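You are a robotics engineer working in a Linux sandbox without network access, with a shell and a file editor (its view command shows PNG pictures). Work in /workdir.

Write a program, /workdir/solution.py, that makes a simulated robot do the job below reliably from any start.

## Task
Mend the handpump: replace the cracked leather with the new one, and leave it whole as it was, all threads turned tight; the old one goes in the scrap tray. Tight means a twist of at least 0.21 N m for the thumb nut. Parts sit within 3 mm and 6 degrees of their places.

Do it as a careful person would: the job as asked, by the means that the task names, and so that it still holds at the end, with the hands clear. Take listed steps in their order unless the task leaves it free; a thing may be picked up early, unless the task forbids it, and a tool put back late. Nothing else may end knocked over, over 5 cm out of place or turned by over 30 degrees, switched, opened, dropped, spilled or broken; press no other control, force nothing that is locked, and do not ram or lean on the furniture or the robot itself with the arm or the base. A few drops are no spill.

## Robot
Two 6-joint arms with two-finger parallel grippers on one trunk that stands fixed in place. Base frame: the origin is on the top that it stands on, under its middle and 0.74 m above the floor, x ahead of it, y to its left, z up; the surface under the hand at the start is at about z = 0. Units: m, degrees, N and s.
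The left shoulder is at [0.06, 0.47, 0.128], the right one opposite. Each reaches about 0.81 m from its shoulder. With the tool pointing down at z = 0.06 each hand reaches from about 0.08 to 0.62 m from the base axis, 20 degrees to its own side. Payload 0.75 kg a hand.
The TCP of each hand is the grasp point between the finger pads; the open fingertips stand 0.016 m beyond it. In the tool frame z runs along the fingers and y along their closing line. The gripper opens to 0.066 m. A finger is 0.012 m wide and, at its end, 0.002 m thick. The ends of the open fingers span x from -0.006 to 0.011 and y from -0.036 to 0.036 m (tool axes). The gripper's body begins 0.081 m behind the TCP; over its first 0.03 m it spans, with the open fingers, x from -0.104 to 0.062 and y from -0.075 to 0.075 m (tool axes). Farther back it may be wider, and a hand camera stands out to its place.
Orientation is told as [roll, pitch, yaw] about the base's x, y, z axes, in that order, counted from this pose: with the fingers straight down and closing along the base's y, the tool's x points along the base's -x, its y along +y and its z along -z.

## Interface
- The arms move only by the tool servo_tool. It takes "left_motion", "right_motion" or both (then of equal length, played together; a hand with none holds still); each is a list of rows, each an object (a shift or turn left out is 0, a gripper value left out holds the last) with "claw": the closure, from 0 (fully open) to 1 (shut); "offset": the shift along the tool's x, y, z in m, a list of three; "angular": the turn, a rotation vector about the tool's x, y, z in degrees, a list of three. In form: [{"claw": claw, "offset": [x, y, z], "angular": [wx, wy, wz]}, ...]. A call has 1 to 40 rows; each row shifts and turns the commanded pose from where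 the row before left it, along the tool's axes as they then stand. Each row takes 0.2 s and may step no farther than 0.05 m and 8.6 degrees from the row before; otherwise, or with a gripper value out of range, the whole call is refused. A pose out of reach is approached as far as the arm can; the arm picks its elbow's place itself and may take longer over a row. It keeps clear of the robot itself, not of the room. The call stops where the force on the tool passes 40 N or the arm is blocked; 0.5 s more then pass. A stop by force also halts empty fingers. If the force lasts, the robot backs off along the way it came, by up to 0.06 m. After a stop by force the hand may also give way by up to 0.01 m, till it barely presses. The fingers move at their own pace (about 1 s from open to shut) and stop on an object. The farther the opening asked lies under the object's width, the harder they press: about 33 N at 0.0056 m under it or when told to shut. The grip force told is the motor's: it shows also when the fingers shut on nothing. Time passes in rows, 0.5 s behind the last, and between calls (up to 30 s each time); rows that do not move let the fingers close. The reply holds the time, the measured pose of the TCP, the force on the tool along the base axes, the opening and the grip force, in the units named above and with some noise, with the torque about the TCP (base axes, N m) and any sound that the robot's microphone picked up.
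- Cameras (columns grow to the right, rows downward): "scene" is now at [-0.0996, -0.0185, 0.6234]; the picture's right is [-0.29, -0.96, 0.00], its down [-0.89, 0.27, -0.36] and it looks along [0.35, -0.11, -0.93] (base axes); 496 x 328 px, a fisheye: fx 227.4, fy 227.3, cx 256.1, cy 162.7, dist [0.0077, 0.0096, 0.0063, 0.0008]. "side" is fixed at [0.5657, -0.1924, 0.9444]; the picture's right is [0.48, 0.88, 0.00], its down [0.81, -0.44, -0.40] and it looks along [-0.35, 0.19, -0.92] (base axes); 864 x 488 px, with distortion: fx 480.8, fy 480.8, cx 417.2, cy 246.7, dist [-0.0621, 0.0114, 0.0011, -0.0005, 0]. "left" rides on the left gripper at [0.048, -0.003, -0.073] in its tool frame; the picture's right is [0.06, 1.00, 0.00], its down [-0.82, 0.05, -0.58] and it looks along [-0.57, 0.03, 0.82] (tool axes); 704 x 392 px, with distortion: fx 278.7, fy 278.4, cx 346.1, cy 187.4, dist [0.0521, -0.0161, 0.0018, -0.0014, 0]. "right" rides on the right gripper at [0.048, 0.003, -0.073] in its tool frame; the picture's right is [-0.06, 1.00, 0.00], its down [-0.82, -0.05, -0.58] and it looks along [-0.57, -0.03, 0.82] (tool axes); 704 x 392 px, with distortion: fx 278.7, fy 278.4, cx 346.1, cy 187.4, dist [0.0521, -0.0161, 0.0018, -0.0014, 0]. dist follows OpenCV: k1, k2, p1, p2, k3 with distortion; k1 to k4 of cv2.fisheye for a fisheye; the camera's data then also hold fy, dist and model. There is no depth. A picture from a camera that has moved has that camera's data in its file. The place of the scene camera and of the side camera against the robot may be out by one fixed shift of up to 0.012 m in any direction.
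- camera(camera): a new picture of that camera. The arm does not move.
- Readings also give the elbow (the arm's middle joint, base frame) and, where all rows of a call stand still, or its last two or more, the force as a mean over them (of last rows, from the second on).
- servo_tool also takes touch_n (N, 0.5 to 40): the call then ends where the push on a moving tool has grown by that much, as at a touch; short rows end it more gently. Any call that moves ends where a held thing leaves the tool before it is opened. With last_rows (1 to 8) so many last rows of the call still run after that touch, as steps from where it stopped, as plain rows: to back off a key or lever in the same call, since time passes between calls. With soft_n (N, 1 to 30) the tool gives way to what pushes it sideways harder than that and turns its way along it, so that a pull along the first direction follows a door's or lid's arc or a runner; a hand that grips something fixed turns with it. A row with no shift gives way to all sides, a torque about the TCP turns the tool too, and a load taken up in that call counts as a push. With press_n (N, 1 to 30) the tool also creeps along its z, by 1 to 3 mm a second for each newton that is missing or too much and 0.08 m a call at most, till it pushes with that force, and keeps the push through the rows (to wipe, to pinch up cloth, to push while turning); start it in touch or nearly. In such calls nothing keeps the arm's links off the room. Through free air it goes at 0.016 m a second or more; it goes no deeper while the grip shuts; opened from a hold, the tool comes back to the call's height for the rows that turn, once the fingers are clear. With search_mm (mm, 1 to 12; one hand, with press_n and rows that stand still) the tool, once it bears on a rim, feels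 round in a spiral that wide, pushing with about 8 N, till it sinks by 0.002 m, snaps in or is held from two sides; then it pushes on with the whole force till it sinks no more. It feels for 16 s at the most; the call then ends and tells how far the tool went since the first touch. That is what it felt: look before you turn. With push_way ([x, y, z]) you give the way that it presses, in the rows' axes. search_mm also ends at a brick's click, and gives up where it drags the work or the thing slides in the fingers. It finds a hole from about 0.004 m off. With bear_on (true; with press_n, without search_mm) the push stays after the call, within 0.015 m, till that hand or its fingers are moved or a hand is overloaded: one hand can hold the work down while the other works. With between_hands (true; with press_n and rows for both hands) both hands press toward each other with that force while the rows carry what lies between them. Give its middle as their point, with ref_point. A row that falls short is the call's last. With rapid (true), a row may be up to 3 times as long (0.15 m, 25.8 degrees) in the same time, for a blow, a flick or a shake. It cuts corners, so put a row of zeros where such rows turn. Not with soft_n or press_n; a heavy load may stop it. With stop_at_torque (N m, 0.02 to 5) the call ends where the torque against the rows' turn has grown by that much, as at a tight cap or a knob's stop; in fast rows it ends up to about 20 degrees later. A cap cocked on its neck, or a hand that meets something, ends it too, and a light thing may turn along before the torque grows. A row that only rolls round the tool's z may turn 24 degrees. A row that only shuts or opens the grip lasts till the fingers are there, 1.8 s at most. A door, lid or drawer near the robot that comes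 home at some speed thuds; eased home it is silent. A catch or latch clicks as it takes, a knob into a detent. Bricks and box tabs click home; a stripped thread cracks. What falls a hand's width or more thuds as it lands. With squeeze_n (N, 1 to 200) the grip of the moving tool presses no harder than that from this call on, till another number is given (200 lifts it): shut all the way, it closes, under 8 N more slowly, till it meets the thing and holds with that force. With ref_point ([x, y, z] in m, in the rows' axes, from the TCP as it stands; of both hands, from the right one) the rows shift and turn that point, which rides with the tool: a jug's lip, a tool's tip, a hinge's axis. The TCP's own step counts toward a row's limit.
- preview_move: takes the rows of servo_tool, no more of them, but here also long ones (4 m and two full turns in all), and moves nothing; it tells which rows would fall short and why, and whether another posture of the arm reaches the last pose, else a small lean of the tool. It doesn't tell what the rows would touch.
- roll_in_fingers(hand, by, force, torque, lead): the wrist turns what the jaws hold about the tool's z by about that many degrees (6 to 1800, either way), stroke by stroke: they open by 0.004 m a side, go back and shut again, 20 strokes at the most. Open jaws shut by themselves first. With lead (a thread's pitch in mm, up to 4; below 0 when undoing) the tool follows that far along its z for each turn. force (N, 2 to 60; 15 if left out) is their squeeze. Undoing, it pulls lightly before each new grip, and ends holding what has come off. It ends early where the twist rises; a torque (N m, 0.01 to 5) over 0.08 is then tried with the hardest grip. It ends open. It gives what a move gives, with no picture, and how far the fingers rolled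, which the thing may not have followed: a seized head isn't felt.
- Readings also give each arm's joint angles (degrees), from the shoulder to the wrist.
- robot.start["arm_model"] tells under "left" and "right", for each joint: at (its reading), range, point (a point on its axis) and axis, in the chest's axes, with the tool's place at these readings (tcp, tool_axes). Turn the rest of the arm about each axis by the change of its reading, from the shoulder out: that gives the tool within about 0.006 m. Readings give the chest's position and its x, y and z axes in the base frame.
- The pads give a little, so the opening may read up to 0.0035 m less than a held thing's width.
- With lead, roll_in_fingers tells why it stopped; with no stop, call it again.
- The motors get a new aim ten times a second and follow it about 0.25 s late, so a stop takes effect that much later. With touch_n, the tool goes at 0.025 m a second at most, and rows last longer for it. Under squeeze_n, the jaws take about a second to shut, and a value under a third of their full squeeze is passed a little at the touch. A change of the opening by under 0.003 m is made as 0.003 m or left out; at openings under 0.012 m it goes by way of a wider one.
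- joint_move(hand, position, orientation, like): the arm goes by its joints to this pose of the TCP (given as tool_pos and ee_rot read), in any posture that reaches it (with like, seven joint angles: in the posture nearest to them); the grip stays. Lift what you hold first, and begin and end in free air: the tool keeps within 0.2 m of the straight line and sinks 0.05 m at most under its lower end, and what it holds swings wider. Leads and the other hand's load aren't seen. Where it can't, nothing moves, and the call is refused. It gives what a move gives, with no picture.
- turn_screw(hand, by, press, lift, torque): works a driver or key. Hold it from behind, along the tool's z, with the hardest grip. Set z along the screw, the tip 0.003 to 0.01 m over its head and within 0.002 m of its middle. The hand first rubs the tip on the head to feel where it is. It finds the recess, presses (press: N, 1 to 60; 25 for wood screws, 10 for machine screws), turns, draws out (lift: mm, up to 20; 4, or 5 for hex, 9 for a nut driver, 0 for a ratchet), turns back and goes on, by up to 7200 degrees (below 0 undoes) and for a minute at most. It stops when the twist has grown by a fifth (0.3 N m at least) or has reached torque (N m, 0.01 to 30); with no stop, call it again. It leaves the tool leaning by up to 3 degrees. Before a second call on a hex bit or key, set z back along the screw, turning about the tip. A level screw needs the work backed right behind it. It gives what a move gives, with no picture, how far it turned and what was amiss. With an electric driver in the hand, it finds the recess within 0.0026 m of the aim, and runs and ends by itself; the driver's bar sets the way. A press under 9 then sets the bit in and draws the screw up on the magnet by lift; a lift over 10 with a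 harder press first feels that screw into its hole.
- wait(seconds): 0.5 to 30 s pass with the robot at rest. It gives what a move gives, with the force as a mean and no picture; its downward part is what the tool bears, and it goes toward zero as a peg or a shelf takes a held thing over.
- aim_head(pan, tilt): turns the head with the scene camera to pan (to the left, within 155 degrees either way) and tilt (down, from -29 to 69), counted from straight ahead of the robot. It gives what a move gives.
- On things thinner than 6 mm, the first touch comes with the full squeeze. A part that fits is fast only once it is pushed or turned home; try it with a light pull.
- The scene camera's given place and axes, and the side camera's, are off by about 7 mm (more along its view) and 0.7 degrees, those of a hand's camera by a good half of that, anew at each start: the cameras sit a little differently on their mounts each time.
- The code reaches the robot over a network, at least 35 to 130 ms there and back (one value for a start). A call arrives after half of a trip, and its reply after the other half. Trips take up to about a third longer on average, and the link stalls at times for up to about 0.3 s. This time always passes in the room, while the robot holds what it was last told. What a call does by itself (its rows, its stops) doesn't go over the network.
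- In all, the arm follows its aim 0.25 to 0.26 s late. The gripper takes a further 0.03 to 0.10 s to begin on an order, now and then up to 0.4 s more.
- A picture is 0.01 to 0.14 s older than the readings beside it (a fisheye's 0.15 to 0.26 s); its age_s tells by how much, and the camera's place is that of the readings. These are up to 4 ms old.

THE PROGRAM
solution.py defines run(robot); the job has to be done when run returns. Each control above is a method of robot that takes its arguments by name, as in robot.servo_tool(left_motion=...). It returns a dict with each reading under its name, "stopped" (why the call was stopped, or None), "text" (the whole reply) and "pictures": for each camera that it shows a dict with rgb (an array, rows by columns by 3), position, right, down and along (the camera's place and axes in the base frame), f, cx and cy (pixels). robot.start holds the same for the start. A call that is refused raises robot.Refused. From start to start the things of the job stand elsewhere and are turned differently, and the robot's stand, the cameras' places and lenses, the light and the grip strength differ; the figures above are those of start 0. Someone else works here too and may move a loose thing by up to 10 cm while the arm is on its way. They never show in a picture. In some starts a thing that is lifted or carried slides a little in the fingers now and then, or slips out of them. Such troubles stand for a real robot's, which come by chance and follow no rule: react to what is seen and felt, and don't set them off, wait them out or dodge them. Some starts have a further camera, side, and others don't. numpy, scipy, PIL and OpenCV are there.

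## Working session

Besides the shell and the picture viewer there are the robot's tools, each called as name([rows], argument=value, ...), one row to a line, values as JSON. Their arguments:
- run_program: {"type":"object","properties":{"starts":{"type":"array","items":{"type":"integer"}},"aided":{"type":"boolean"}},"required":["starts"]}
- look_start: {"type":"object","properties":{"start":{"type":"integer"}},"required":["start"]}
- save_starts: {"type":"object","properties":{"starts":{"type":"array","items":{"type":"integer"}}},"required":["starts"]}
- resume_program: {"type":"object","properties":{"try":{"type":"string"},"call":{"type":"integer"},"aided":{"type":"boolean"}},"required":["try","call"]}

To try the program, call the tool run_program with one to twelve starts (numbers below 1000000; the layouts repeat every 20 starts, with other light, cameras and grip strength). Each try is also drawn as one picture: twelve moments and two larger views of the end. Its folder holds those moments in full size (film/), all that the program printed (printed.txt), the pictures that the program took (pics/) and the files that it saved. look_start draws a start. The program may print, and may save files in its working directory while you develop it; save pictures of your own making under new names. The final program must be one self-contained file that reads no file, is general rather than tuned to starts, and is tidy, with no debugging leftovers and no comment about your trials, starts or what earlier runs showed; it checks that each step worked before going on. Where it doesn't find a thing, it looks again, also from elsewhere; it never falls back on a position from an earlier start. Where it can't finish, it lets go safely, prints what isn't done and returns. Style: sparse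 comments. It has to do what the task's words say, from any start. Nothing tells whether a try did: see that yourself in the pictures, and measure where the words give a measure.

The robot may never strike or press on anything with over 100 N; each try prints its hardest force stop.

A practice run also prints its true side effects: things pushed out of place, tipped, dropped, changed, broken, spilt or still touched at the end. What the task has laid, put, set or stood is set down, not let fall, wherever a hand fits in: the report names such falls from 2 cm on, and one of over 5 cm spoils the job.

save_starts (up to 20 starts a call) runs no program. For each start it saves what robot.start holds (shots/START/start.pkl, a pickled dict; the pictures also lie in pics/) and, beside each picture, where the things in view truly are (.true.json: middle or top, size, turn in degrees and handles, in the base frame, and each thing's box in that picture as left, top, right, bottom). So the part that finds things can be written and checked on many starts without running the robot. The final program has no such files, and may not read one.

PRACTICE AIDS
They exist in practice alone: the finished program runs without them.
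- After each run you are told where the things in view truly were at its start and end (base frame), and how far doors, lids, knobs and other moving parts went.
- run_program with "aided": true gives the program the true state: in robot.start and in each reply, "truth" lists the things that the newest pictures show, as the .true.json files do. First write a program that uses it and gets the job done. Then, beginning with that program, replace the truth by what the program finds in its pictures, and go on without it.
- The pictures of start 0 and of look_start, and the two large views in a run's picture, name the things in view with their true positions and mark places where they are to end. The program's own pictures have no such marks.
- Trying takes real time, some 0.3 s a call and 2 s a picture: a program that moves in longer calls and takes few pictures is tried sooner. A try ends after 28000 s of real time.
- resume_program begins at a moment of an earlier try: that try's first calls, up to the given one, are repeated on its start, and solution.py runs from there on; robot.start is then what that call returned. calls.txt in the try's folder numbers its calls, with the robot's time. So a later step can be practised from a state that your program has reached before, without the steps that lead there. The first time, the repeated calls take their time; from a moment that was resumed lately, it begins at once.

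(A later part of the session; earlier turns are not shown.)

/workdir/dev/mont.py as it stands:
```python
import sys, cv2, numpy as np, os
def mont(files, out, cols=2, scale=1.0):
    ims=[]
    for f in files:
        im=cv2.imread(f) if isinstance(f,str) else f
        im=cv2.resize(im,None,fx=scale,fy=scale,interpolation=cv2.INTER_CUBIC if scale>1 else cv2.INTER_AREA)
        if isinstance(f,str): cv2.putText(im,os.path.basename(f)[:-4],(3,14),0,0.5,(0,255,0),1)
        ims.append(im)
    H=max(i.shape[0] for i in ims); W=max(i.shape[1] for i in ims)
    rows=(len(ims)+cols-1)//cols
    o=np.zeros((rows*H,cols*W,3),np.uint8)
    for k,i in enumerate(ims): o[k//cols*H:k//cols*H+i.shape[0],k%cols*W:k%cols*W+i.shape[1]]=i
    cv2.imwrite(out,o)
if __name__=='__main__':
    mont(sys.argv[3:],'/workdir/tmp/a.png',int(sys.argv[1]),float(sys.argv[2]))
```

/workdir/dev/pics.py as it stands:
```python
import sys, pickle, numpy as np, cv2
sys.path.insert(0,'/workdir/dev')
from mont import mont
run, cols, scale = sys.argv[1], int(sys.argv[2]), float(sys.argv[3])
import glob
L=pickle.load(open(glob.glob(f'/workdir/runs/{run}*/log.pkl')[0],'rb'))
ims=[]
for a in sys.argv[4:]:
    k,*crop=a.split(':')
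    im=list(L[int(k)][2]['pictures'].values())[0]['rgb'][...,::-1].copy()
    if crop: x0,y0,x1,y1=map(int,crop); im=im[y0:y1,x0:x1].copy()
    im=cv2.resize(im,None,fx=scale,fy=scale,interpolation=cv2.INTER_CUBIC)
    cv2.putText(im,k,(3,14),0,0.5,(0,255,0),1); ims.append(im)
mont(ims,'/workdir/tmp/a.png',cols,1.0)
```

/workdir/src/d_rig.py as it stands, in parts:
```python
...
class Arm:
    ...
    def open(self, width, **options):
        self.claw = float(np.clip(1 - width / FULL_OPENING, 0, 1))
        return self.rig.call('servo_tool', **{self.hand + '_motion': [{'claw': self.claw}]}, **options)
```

run_program(starts=[100,101,102,103,104,105,106,107,108,109], aided=true)

```text
start 100: the program crashed; ended at 27 s after 15 calls; force stops 0; side effects: none; picture: runs/009_start100/film.png
truly, at the start (base frame, m): new leather middle [0.441, -0.169, 0.023], turned -101.0 degrees; pump barrel middle [0.354, 0.05, 0.09], turned -90.0 degrees; thumb nut middle [0.375, 0.114, 0.15], turned -90.0 degrees; thumb nut middle [0.375, -0.014, 0.15], turned -90.0 degrees; lift pump scrap top [0.31, -0.283, 0.004], turned -85.0 degrees; pump plunger middle [0.375, 0.05, 0.117], slid to -0.0 (shut 0.0, open 0.04); scrap tray middle [0.31, -0.283, 0.013], turned -85.0 degrees; peg board middle [0.441, -0.169, 0.012], turned -101.0 degrees; handpump leaflet middle [0.622, -0.105, 0.133], turned -94.0 degrees
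truly, at the end (base frame, m): new leather middle [0.441, -0.169, 0.023], turned -101.0 degrees; pump barrel middle [0.354, 0.05, 0.09], turned -90.0 degrees; thumb nut middle [0.375, 0.114, 0.15], turned -90.0 degrees; thumb nut middle [0.375, -0.014, 0.15], turned -90.0 degrees; lift pump scrap top [0.31, -0.283, 0.004], turned -85.0 degrees; pump plunger middle [0.375, 0.05, 0.117], slid to -0.0 (shut 0.0, open 0.04); peg board middle [0.441, -0.169, 0.012], turned -101.0 degrees; handpump leaflet middle [0.622, -0.105, 0.133], turned -94.0 degrees; scrap tray middle [0.31, -0.283, 0.013], turned -85.0 degrees
truly, parts that move: pump plunger slides from 0 (shut) to 40 (open) mm: -0 at the start, -0 to -0 on the way, -0 at the end
fingers (0.98, 171) [-1.5  0.4  1.1  0.1 -0.1 -0.2]
fingers (0.81, 135) [ 4.   1.  -1.6 -0.1 -0.1  0.1]
sight #10 (0.8, 313, 1.7, array([ 0.5, -3.3,  5.8,  1.9, -2.5, -1. ]))
sight #12 (0.78, 319, 0.6, array([ 0.4,  0.1, -0.2, -0.1,  0.1, -0.1]))
sight #15 (0.76, 280, 2.6, array([ 0.2,  6. ,  5.9, -2.7, -0.8, -2.2]))
Traceback (most recent call last):
  File "solution.py", line 711, in run
    try: go(rig, robot)
         ~~^^^^^^^^^^^^
  File "solution.py", line 745, in go
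    c = T[name]['centre']
        ~^^^^^^
KeyError: 'peg board'

start 101: the program crashed; ended at 24 s after 15 calls; force stops 0; side effects: none; picture: runs/009_start101/film.png
truly, at the start (base frame, m): new leather middle [0.278, -0.088, 0.023], turned -93.0 degrees; pump barrel middle [0.254, 0.1, 0.09], turned -90.0 degrees; thumb nut middle [0.275, 0.164, 0.15], turned -90.0 degrees; thumb nut middle [0.275, 0.036, 0.15], turned -90.0 degrees; lift pump scrap top [0.145, -0.215, 0.004], turned -68.0 degrees; pump plunger middle [0.275, 0.1, 0.117], slid to -0.0 (shut 0.0, open 0.04); handpump leaflet middle [0.452, -0.259, 0.133], turned -97.0 degrees; peg board middle [0.278, -0.088, 0.012], turned -93.0 degrees; scrap tray middle [0.145, -0.215, 0.013], turned -68.0 degrees
truly, at the end (base frame, m): new leather middle [0.278, -0.088, 0.023], turned -93.0 degrees; pump barrel middle [0.254, 0.1, 0.09], turned -90.0 degrees; thumb nut middle [0.275, 0.164, 0.15], turned -90.0 degrees; thumb nut middle [0.275, 0.036, 0.15], turned -90.0 degrees; lift pump scrap top [0.145, -0.215, 0.004], turned -68.0 degrees; pump plunger middle [0.275, 0.1, 0.117], slid to -0.0 (shut 0.0, open 0.04); peg board middle [0.278, -0.088, 0.012], turned -93.0 degrees; scrap tray middle [0.145, -0.215, 0.013], turned -68.0 degrees; handpump leaflet middle [0.452, -0.259, 0.133], turned -97.0 degrees
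truly, parts that move: pump plunger slides from 0 (shut) to 40 (open) mm: -0 at the start, -0 to -0 on the way, -0 at the end
fingers (0.99, 173) [-0.8  2.   2.9 -0.1 -0.  -0.1]
fingers (0.8, 139) [-1.7  3.5  3.5 -0.1 -0.1 -0. ]
sight #10 (0.78, 323, 1.3, array([ 4.1,  3.3,  6.7,  0.8,  0.9, -0. ]))
sight #12 (0.77, 331, 0.9, array([ 0.8,  0.1,  0.1, -0.2,  0.1, -0. ]))
sight #15 (0.75, 283, 2.3, array([-8.1,  5. ,  5.5,  0.2, -3.3,  1.4]))
Traceback (most recent call last):
  File "solution.py", line 711, in run
    try: go(rig, robot)
         ~~^^^^^^^^^^^^
  File "solution.py", line 745, in go
    c = T[name]['centre']
        ~^^^^^^
KeyError: 'peg board'

start 102: the program crashed; ended at 25 s after 15 calls; force stops 0; side effects: none; picture: runs/009_start102/film.png
truly, at the start (base frame, m): new leather middle [0.212, -0.077, 0.023], turned -121.0 degrees; pump barrel middle [0.204, 0.1, 0.09], turned -90.0 degrees; thumb nut middle [0.225, 0.164, 0.15], turned -90.0 degrees; thumb nut middle [0.225, 0.036, 0.15], turned -90.0 degrees; lift pump scrap top [0.222, -0.252, 0.004], turned -96.0 degrees; pump plunger middle [0.225, 0.1, 0.117], slid to -0.0 (shut 0.0, open 0.04); peg board middle [0.212, -0.077, 0.012], turned -121.0 degrees; handpump leaflet middle [0.44, -0.199, 0.133], turned -104.0 degrees; scrap tray middle [0.222, -0.252, 0.013], turned -96.0 degrees
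truly, at the end (base frame, m): new leather middle [0.212, -0.077, 0.023], turned -121.0 degrees; pump barrel middle [0.204, 0.1, 0.09], turned -90.0 degrees; thumb nut middle [0.225, 0.164, 0.15], turned -90.0 degrees; thumb nut middle [0.225, 0.036, 0.15], turned -90.0 degrees; lift pump scrap top [0.222, -0.252, 0.004], turned -96.0 degrees; pump plunger middle [0.225, 0.1, 0.117], slid to -0.0 (shut 0.0, open 0.04); peg board middle [0.212, -0.077, 0.012], turned -121.0 degrees; handpump leaflet middle [0.44, -0.199, 0.133], turned -104.0 degrees; scrap tray middle [0.222, -0.252, 0.013], turned -96.0 degrees
truly, parts that move: pump plunger slides from 0 (shut) to 40 (open) mm: -0 at the start, -0 to -0 on the way, -0 at the end
fingers (0.95, 167) [-4.4  3.2  3.7 -0.1 -0.1 -0.3]
fingers (0.71, 124) [ 1.2 -0.9  2.3  0.2 -0.2  0.1]
sight #10 (0.79, 316, 1.7, array([ 4. ,  4.4,  7.4, -0.4,  2.1, -1.8]))
sight #12 (0.77, 325, 1.5, array([ 1.3, -0.9,  0.1, -0.2,  0.2, -0.1]))
sight #15 (0.76, 288, 2.3, array([-6.7,  4. ,  3.3, -1.2, -3.2, -1.2]))
Traceback (most recent call last):
  File "solution.py", line 711, in run
    try: go(rig, robot)
         ~~^^^^^^^^^^^^
  File "solution.py", line 745, in go
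    c = T[name]['centre']
        ~^^^^^^
KeyError: 'peg board'

start 103: the program crashed; ended at 35 s after 20 calls; force stops 0; side effects: none; picture: runs/009_start103/film.png
truly, at the start (base frame, m): new leather middle [0.253, -0.145, 0.023], turned -70.0 degrees; pump barrel middle [0.254, 0.1, 0.09], turned -90.0 degrees; thumb nut middle [0.275, 0.164, 0.15], turned -90.0 degrees; thumb nut middle [0.275, 0.036, 0.15], turned -90.0 degrees; lift pump scrap top [0.128, -0.118, 0.004], turned -74.0 degrees; pump plunger middle [0.275, 0.1, 0.117], slid to -0.0 (shut 0.0, open 0.04); peg board middle [0.253, -0.145, 0.012], turned -70.0 degrees; handpump leaflet middle [0.513, -0.139, 0.133], turned -102.0 degrees; scrap tray middle [0.128, -0.118, 0.013], turned -74.0 degrees
truly, at the end (base frame, m): new leather middle [0.253, -0.145, 0.023], turned -70.0 degrees; pump barrel middle [0.254, 0.1, 0.09], turned -90.0 degrees; thumb nut middle [0.275, 0.164, 0.15], turned -90.0 degrees; thumb nut middle [0.275, 0.036, 0.15], turned -90.0 degrees; lift pump scrap top [0.128, -0.118, 0.004], turned -74.0 degrees; peg board middle [0.253, -0.145, 0.012], turned -70.0 degrees; scrap tray middle [0.128, -0.118, 0.013], turned -74.0 degrees; pump plunger middle [0.275, 0.1, 0.117], slid to -0.0 (shut 0.0, open 0.04); handpump leaflet middle [0.513, -0.139, 0.133], turned -102.0 degrees
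truly, parts that move: pump plunger slides from 0 (shut) to 40 (open) mm: -0 at the start, -0 to -0 on the way, -0 at the end
fingers (0.94, 163) [ 1.6 -1.   1.8 -0.   0.1  0.2]
fingers (0.97, 159) [ 2.   3.  -3.6 -0.1 -0.2  0.1]
sight #10 (0.79, 306, 1.8, array([ 6.1,  0.1,  6.7,  2.9, -1.4, -0.4]))
sight #12 (0.79, 318, 1.4, array([-0.1,  0.5, -0.2, -0.3,  0.2, -0.1]))
sight #15 (0.84, 302, 1.5, array([-5. ,  7.8,  3.2,  2.2, -0. ,  2.8]))
sight #17 (0.76, 184, 1.1, array([-2.5,  0.8,  1.4, -0.1,  0.1, -0.1]))
sight #19 (0.66, 114, 0.7, array([-0.4, -1. , -0.4,  0. , -0. ,  0. ]))
Traceback (most recent call last):
  File "solution.py", line 711, in run
    try: go(rig, robot)
         ~~^^^^^^^^^^^^
  File "solution.py", line 745, in go
    c = T[name]['centre']
        ~^^^^^^
KeyError: 'scrap tray'

start 104: the program ran to its end; ended at 44 s after 25 calls; force stops 0; side effects: none; picture: runs/009_start104/film.png
truly, at the start (base frame, m): new leather middle [0.307, -0.149, 0.023], turned -91.0 degrees; pump barrel middle [0.254, 0.05, 0.09], turned -90.0 degrees; thumb nut middle [0.275, 0.114, 0.15], turned -90.0 degrees; thumb nut middle [0.275, -0.014, 0.15], turned -90.0 degrees; lift pump scrap top [0.234, -0.282, 0.004], turned -83.0 degrees; pump plunger middle [0.275, 0.05, 0.117], slid to -0.0 (shut 0.0, open 0.04); peg board middle [0.307, -0.149, 0.012], turned -91.0 degrees; scrap tray middle [0.234, -0.282, 0.013], turned -83.0 degrees; handpump leaflet middle [0.486, -0.3, 0.133], turned -80.0 degrees
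truly, at the end (base frame, m): new leather middle [0.307, -0.149, 0.023], turned -91.0 degrees; pump barrel middle [0.254, 0.05, 0.09], turned -90.0 degrees; thumb nut middle [0.275, 0.114, 0.15], turned -90.0 degrees; thumb nut middle [0.275, -0.014, 0.15], turned -90.0 degrees; lift pump scrap top [0.234, -0.282, 0.004], turned -83.0 degrees; scrap tray middle [0.234, -0.282, 0.013], turned -83.0 degrees; peg board middle [0.307, -0.149, 0.012], turned -91.0 degrees; handpump leaflet middle [0.486, -0.3, 0.133], turned -80.0 degrees; pump plunger middle [0.275, 0.05, 0.117], slid to -0.0 (shut 0.0, open 0.04)
truly, parts that move: pump plunger slides from 0 (shut) to 40 (open) mm: -0 at the start, -0 to -0 on the way, -0 at the end
fingers (0.91, 160) [-3.7 -0.1  0.9 -0.1 -0.4 -0. ]
fingers (0.97, 161) [-4.4  4.3 -5.7  0.1 -0.3 -0.3]
sight #10 (0.82, 303, 2.3, array([ 1.4, -4.5,  3.9,  2.4, -4.3, -0.3]))
sight #12 (0.77, 299, 1.5, array([ 0.3,  1. , -0.4,  0.2,  0.2, -0. ]))
sight #15 (0.8, 288, 2.1, array([ 4.7,  6.4,  4.9,  1. ,  1.5, -0.6]))
sight #17 (0.8, 83, 1.0, array([-0.1, -0.7, -0.3, -0.2, -0.1, -0. ]))
sight #19 (0.78, 119, 1.2, array([-0.1, -1.2,  0. , -0.1, -0. , -0.1]))
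sight #22 (0.73, 132, 0.4, array([-0.9,  0.6,  0.3, -0.1,  0. , -0. ]))
sight #24 (0.46, 33, 1.0, array([-0.1, -0.5, -0.9, -0.1,  0. ,  0. ]))

start 105: the program crashed; ended at 26 s after 15 calls; force stops 0; side effects: none; picture: runs/009_start105/film.png
truly, at the start (base frame, m): new leather middle [0.229, -0.095, 0.023], turned -107.0 degrees; pump barrel middle [0.204, 0.1, 0.09], turned -90.0 degrees; thumb nut middle [0.225, 0.164, 0.15], turned -90.0 degrees; thumb nut middle [0.225, 0.036, 0.15], turned -90.0 degrees; lift pump scrap top [0.115, -0.245, 0.004], turned -96.0 degrees; pump plunger middle [0.225, 0.1, 0.117], slid to -0.0 (shut 0.0, open 0.04); handpump leaflet middle [0.455, -0.056, 0.133], turned -108.0 degrees; peg board middle [0.229, -0.095, 0.012], turned -107.0 degrees; scrap tray middle [0.115, -0.245, 0.013], turned -96.0 degrees
truly, at the end (base frame, m): new leather middle [0.229, -0.095, 0.023], turned -107.0 degrees; pump barrel middle [0.204, 0.1, 0.09], turned -90.0 degrees; thumb nut middle [0.225, 0.164, 0.15], turned -90.0 degrees; thumb nut middle [0.225, 0.036, 0.15], turned -90.0 degrees; lift pump scrap top [0.115, -0.245, 0.004], turned -96.0 degrees; pump plunger middle [0.225, 0.1, 0.117], slid to -0.0 (shut 0.0, open 0.04); peg board middle [0.229, -0.095, 0.012], turned -107.0 degrees; handpump leaflet middle [0.455, -0.056, 0.133], turned -108.0 degrees; scrap tray middle [0.115, -0.245, 0.013], turned -96.0 degrees
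truly, parts that move: pump plunger slides from 0 (shut) to 40 (open) mm: -0 at the start, -0 to -0 on the way, -0 at the end
fingers (0.91, 161) [-1.2  2.6  4.6 -0.1 -0.3 -0.2]
fingers (0.92, 164) [-2.8 -1.6  4.6  0.1 -0.1  0.2]
sight #10 (0.82, 295, 1.5, array([-6.9, -7.6,  1.7, -2.2, -1.9,  3.3]))
sight #12 (0.71, 292, 1.6, array([-0.4,  1.7, -0.3,  0.1,  0.2, -0. ]))
sight #15 (0.79, 285, 3.0, array([-5.1, 12.9,  1.4,  1.8, -4.5, -2.6]))
Traceback (most recent call last):
  File "solution.py", line 711, in run
    try: go(rig, robot)
         ~~^^^^^^^^^^^^
  File "solution.py", line 745, in go
    c = T[name]['centre']
        ~^^^^^^
KeyError: 'peg board'

start 106: the program crashed; ended at 12 s after 8 calls; force stops 0; side effects: none; picture: runs/009_start106/film.png
truly, at the start (base frame, m): new leather middle [0.419, -0.126, 0.023], turned -76.0 degrees; pump barrel middle [0.354, 0.05, 0.09], turned -90.0 degrees; thumb nut middle [0.375, 0.114, 0.15], turned -90.0 degrees; thumb nut middle [0.375, -0.014, 0.15], turned -90.0 degrees; lift pump scrap top [0.317, -0.278, 0.004], turned -102.0 degrees; pump plunger middle [0.375, 0.05, 0.117], slid to -0.0 (shut 0.0, open 0.04); scrap tray middle [0.317, -0.278, 0.013], turned -102.0 degrees; peg board middle [0.419, -0.126, 0.012], turned -76.0 degrees; handpump leaflet middle [0.637, -0.142, 0.133], turned -82.0 degrees
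truly, at the end (base frame, m): new leather middle [0.419, -0.126, 0.023], turned -76.0 degrees; pump barrel middle [0.354, 0.05, 0.09], turned -90.0 degrees; thumb nut middle [0.375, 0.114, 0.15], turned -90.0 degrees; thumb nut middle [0.375, -0.014, 0.15], turned -90.0 degrees; lift pump scrap top [0.317, -0.278, 0.004], turned -102.0 degrees; scrap tray middle [0.317, -0.278, 0.013], turned -102.0 degrees
truly, parts that move: pump plunger slides from 0 (shut) to 40 (open) mm: -0 at the start, -0 to -0 on the way, -0 at the end
fingers (0.64, 112) [-6.7  4.5  6.4  0.  -0.1 -0.3]
fingers (0.86, 151) [ 1.2  1.1  5.2 -0.  -0.1 -0.2]
Traceback (most recent call last):
  File "solution.py", line 711, in run
    try: go(rig, robot)
         ~~^^^^^^^^^^^^
  File "solution.py", line 737, in go
    rig.state[:2] = T['pump plunger']['centre'][:2]
                    ~^^^^^^^^^^^^^^^^
KeyError: 'pump plunger'

start 107: the program crashed; ended at 24 s after 15 calls; force stops 0; side effects: none; picture: runs/009_start107/film.png
truly, at the start (base frame, m): new leather middle [0.197, -0.085, 0.023], turned -51.0 degrees; pump barrel middle [0.254, 0.1, 0.09], turned -90.0 degrees; thumb nut middle [0.275, 0.164, 0.15], turned -90.0 degrees; thumb nut middle [0.275, 0.036, 0.15], turned -90.0 degrees; lift pump scrap top [0.26, -0.241, 0.004], turned -69.0 degrees; pump plunger middle [0.275, 0.1, 0.117], slid to -0.0 (shut 0.0, open 0.04); scrap tray middle [0.26, -0.241, 0.013], turned -69.0 degrees; peg board middle [0.197, -0.085, 0.012], turned -51.0 degrees; handpump leaflet middle [0.515, -0.185, 0.133], turned -105.0 degrees
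truly, at the end (base frame, m): new leather middle [0.197, -0.085, 0.023], turned -51.0 degrees; pump barrel middle [0.254, 0.1, 0.09], turned -90.0 degrees; thumb nut middle [0.275, 0.164, 0.15], turned -90.0 degrees; thumb nut middle [0.275, 0.036, 0.15], turned -90.0 degrees; lift pump scrap top [0.26, -0.241, 0.004], turned -69.0 degrees; pump plunger middle [0.275, 0.1, 0.117], slid to -0.0 (shut 0.0, open 0.04); peg board middle [0.197, -0.085, 0.012], turned -51.0 degrees; scrap tray middle [0.26, -0.241, 0.013], turned -69.0 degrees; handpump leaflet middle [0.515, -0.185, 0.133], turned -105.0 degrees
truly, parts that move: pump plunger slides from 0 (shut) to 40 (open) mm: -0 at the start, -0 to -0 on the way, -0 at the end
fingers (0.96, 162) [ 3.   5.2 -0.3 -0.  -0.2  0.1]
fingers (0.84, 135) [ 4.8  3.3 -4.5 -0.1  0.   0.1]
sight #10 (0.76, 316, 1.8, array([ 9.4,  4.5,  8.3,  2. ,  0.5, -1.2]))
sight #12 (0.75, 337, 1.4, array([ 0.4, -0.4, -0.3, -0.3, -0.2, -0. ]))
sight #15 (0.78, 294, 3.5, array([-12.2,  14.3,   2. ,   1.7,  -4.2,   4.5]))
Traceback (most recent call last):
  File "solution.py", line 711, in run
    try: go(rig, robot)
         ~~^^^^^^^^^^^^
  File "solution.py", line 745, in go
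    c = T[name]['centre']
        ~^^^^^^
KeyError: 'peg board'

start 108: the program crashed; ended at 27 s after 15 calls; force stops 0; side effects: none; picture: runs/009_start108/film.png
truly, at the start (base frame, m): new leather middle [0.285, -0.072, 0.023], turned -115.0 degrees; pump barrel middle [0.254, 0.1, 0.09], turned -90.0 degrees; thumb nut middle [0.275, 0.164, 0.15], turned -90.0 degrees; thumb nut middle [0.275, 0.036, 0.15], turned -90.0 degrees; lift pump scrap top [0.302, -0.259, 0.004], turned -87.0 degrees; pump plunger middle [0.275, 0.1, 0.117], slid to -0.0 (shut 0.0, open 0.04); peg board middle [0.285, -0.072, 0.012], turned -115.0 degrees; scrap tray middle [0.302, -0.259, 0.013], turned -87.0 degrees; handpump leaflet middle [0.501, -0.259, 0.133], turned -86.0 degrees
truly, at the end (base frame, m): new leather middle [0.285, -0.072, 0.023], turned -115.0 degrees; pump barrel middle [0.254, 0.1, 0.09], turned -90.0 degrees; thumb nut middle [0.275, 0.164, 0.15], turned -90.0 degrees; thumb nut middle [0.275, 0.036, 0.15], turned -90.0 degrees; lift pump scrap top [0.302, -0.259, 0.004], turned -87.0 degrees; pump plunger middle [0.275, 0.1, 0.117], slid to -0.0 (shut 0.0, open 0.04); peg board middle [0.285, -0.072, 0.012], turned -115.0 degrees; scrap tray middle [0.302, -0.259, 0.013], turned -87.0 degrees; handpump leaflet middle [0.501, -0.259, 0.133], turned -86.0 degrees
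truly, parts that move: pump plunger slides from 0 (shut) to 40 (open) mm: -0 at the start, -0 to -0 on the way, -0 at the end
fingers (0.95, 165) [ 2.  -4.2  3.6 -0.1 -0.2 -0. ]
fingers (0.92, 162) [-2.9  0.4  2.6 -0.1 -0.4  0.1]
sight #10 (0.81, 303, 0.9, array([-2.5, -1.4,  5.3, -1.4, -0.9,  1.4]))
sight #12 (0.8, 319, 1.0, array([ 0.3,  0.1,  0.4,  0. ,  0.2, -0. ]))
sight #15 (0.8, 291, 1.2, array([-4.1,  4.1,  2.8,  0.2, -1.6, -0.3]))
Traceback (most recent call last):
  File "solution.py", line 711, in run
    try: go(rig, robot)
         ~~^^^^^^^^^^^^
  File "solution.py", line 745, in go
    c = T[name]['centre']
        ~^^^^^^
KeyError: 'peg board'

start 109: the program crashed; ended at 26 s after 15 calls; force stops 0; side effects: none; picture: runs/009_start109/film.png
truly, at the start (base frame, m): new leather middle [0.246, -0.068, 0.023], turned -68.0 degrees; pump barrel middle [0.154, 0.1, 0.09], turned -90.0 degrees; thumb nut middle [0.175, 0.164, 0.15], turned -90.0 degrees; thumb nut middle [0.175, 0.036, 0.15], turned -90.0 degrees; lift pump scrap top [0.214, -0.238, 0.004], turned -125.0 degrees; pump plunger middle [0.175, 0.1, 0.117], slid to -0.0 (shut 0.0, open 0.04); handpump leaflet middle [0.408, -0.058, 0.133], turned -92.0 degrees; peg board middle [0.246, -0.068, 0.012], turned -68.0 degrees; scrap tray middle [0.214, -0.238, 0.013], turned -125.0 degrees
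truly, at the end (base frame, m): new leather middle [0.246, -0.068, 0.023], turned -68.0 degrees; pump barrel middle [0.154, 0.1, 0.09], turned -90.0 degrees; thumb nut middle [0.175, 0.164, 0.15], turned -90.0 degrees; thumb nut middle [0.175, 0.036, 0.15], turned -90.0 degrees; lift pump scrap top [0.214, -0.238, 0.004], turned -125.0 degrees; pump plunger middle [0.175, 0.1, 0.117], slid to -0.0 (shut 0.0, open 0.04); peg board middle [0.246, -0.068, 0.012], turned -68.0 degrees; handpump leaflet middle [0.408, -0.058, 0.133], turned -92.0 degrees; scrap tray middle [0.214, -0.238, 0.013], turned -125.0 degrees; enamel mug middle [0.469, 0.657, 0.043], turned 110.0 degrees
truly, parts that move: pump plunger slides from 0 (shut) to 40 (open) mm: -0 at the start, -0 to -0 on the way, -0 at the end
fingers (0.97, 167) [ 3.3  2.   3.4 -0.3 -0.   0. ]
fingers (0.95, 158) [-1.2  0.5 -2.4 -0.2 -0.2  0.2]
sight #10 (0.8, 318, 2.5, array([-15.6,  -6.8,   3.8,  -6. ,   1.6,   2.5]))
sight #12 (0.66, 312, 1.2, array([-0. ,  0.8, -0.6, -0.1,  0.2, -0.1]))
sight #15 (0.73, 268, 1.8, array([12.5, -9.8,  8.2, -1. ,  0.8,  0.5]))
Traceback (most recent call last):
  File "solution.py", line 711, in run
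    try: go(rig, robot)
         ~~^^^^^^^^^^^^
  File "solution.py", line 745, in go
    c = T[name]['centre']
        ~^^^^^^
KeyError: 'peg board'
```

```bash
cd /workdir; python3 - <<'EOF'
import pickle, cv2, sys
sys.path.insert(0,'dev')
from mont import mont
ims=[]
for s in range(100,109):
    L=pickle.load(open(f'runs/009_start{s}/log.pkl','rb'))
    r=L[8][2]; ims.append(r['pictures']['scene']['rgb'][...,::-1].copy())
    if s in (100,106): print([t['name'] for t in r['truth']], {k:v for k,v in r['pictures']['scene'].items() if k!='rgb'})
mont(ims,'tmp/a.png',3,1.1)
EOF
```

```text
['new leather', 'pump barrel', 'thumb nut', 'thumb nut', 'lift pump scrap', 'scrap tray', 'pump plunger'] {'position': array([-0.0877, -0.0152,  0.6316]), 'right': array([-0.2063, -0.9785,  0.    ]), 'down': array([-0.8635,  0.1821, -0.4703]), 'along': array([ 0.4602, -0.097 , -0.8825]), 'f': 227.4, 'cx': 256.1, 'cy': 162.7, 'fy': 227.3, 'dist': array([0.0077, 0.0096, 0.0063, 0.0008]), 'model': 'fisheye', 'age_s': 0.24}
['new leather', 'pump barrel', 'thumb nut', 'thumb nut', 'lift pump scrap', 'scrap tray'] {'position': array([-0.0878, -0.0154,  0.6315]), 'right': array([-0.2092, -0.9779,  0.    ]), 'down': array([-0.8633,  0.1846, -0.4697]), 'along': array([ 0.4593, -0.0982, -0.8828]), 'f': 227.4, 'cx': 256.1, 'cy': 162.7, 'fy': 227.3, 'dist': array([0.0077, 0.0096, 0.0063, 0.0008]), 'model': 'fisheye', 'age_s': 0.195}
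```

View /workdir/tmp/a.png

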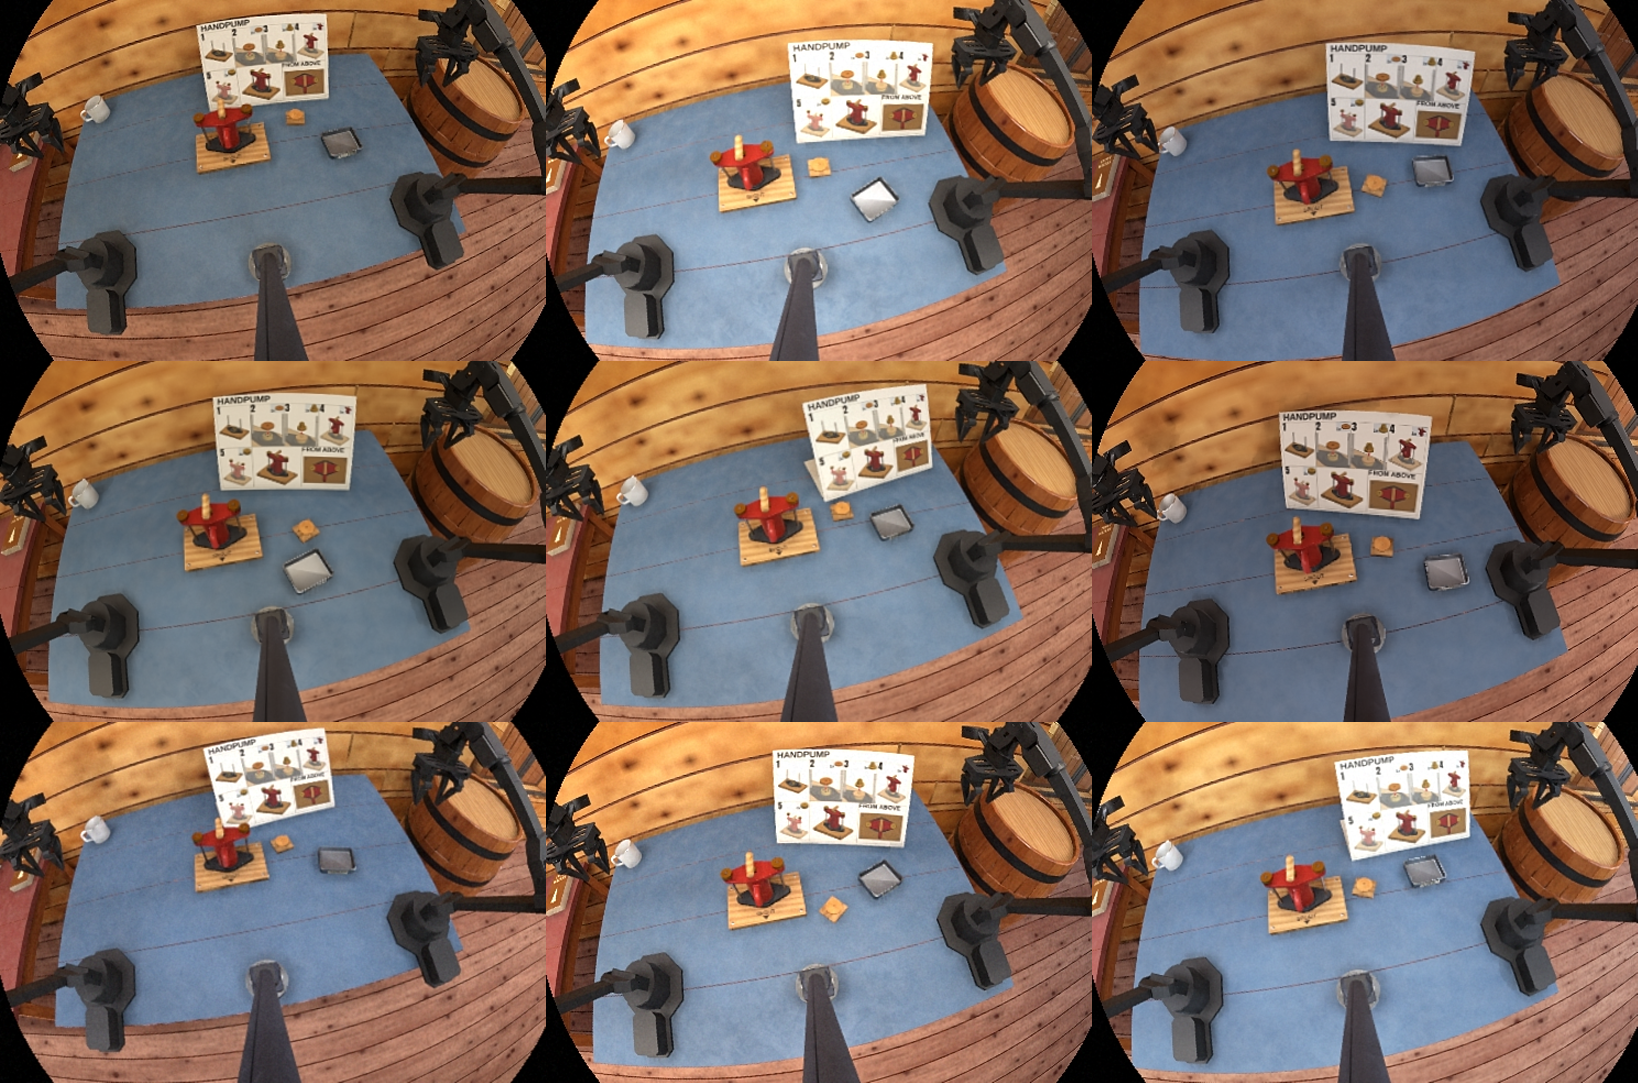

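```bash
cd /workdir; python3 dev/pics.py 009_start104 2 1.1 17 19 22 24; cp tmp/a.png tmp/b.png; python3 dev/pics.py 008 3 3 452:0:60:180:210 454:0:60:180:210 291:0:0:180:150
```

```text
(no output)
```

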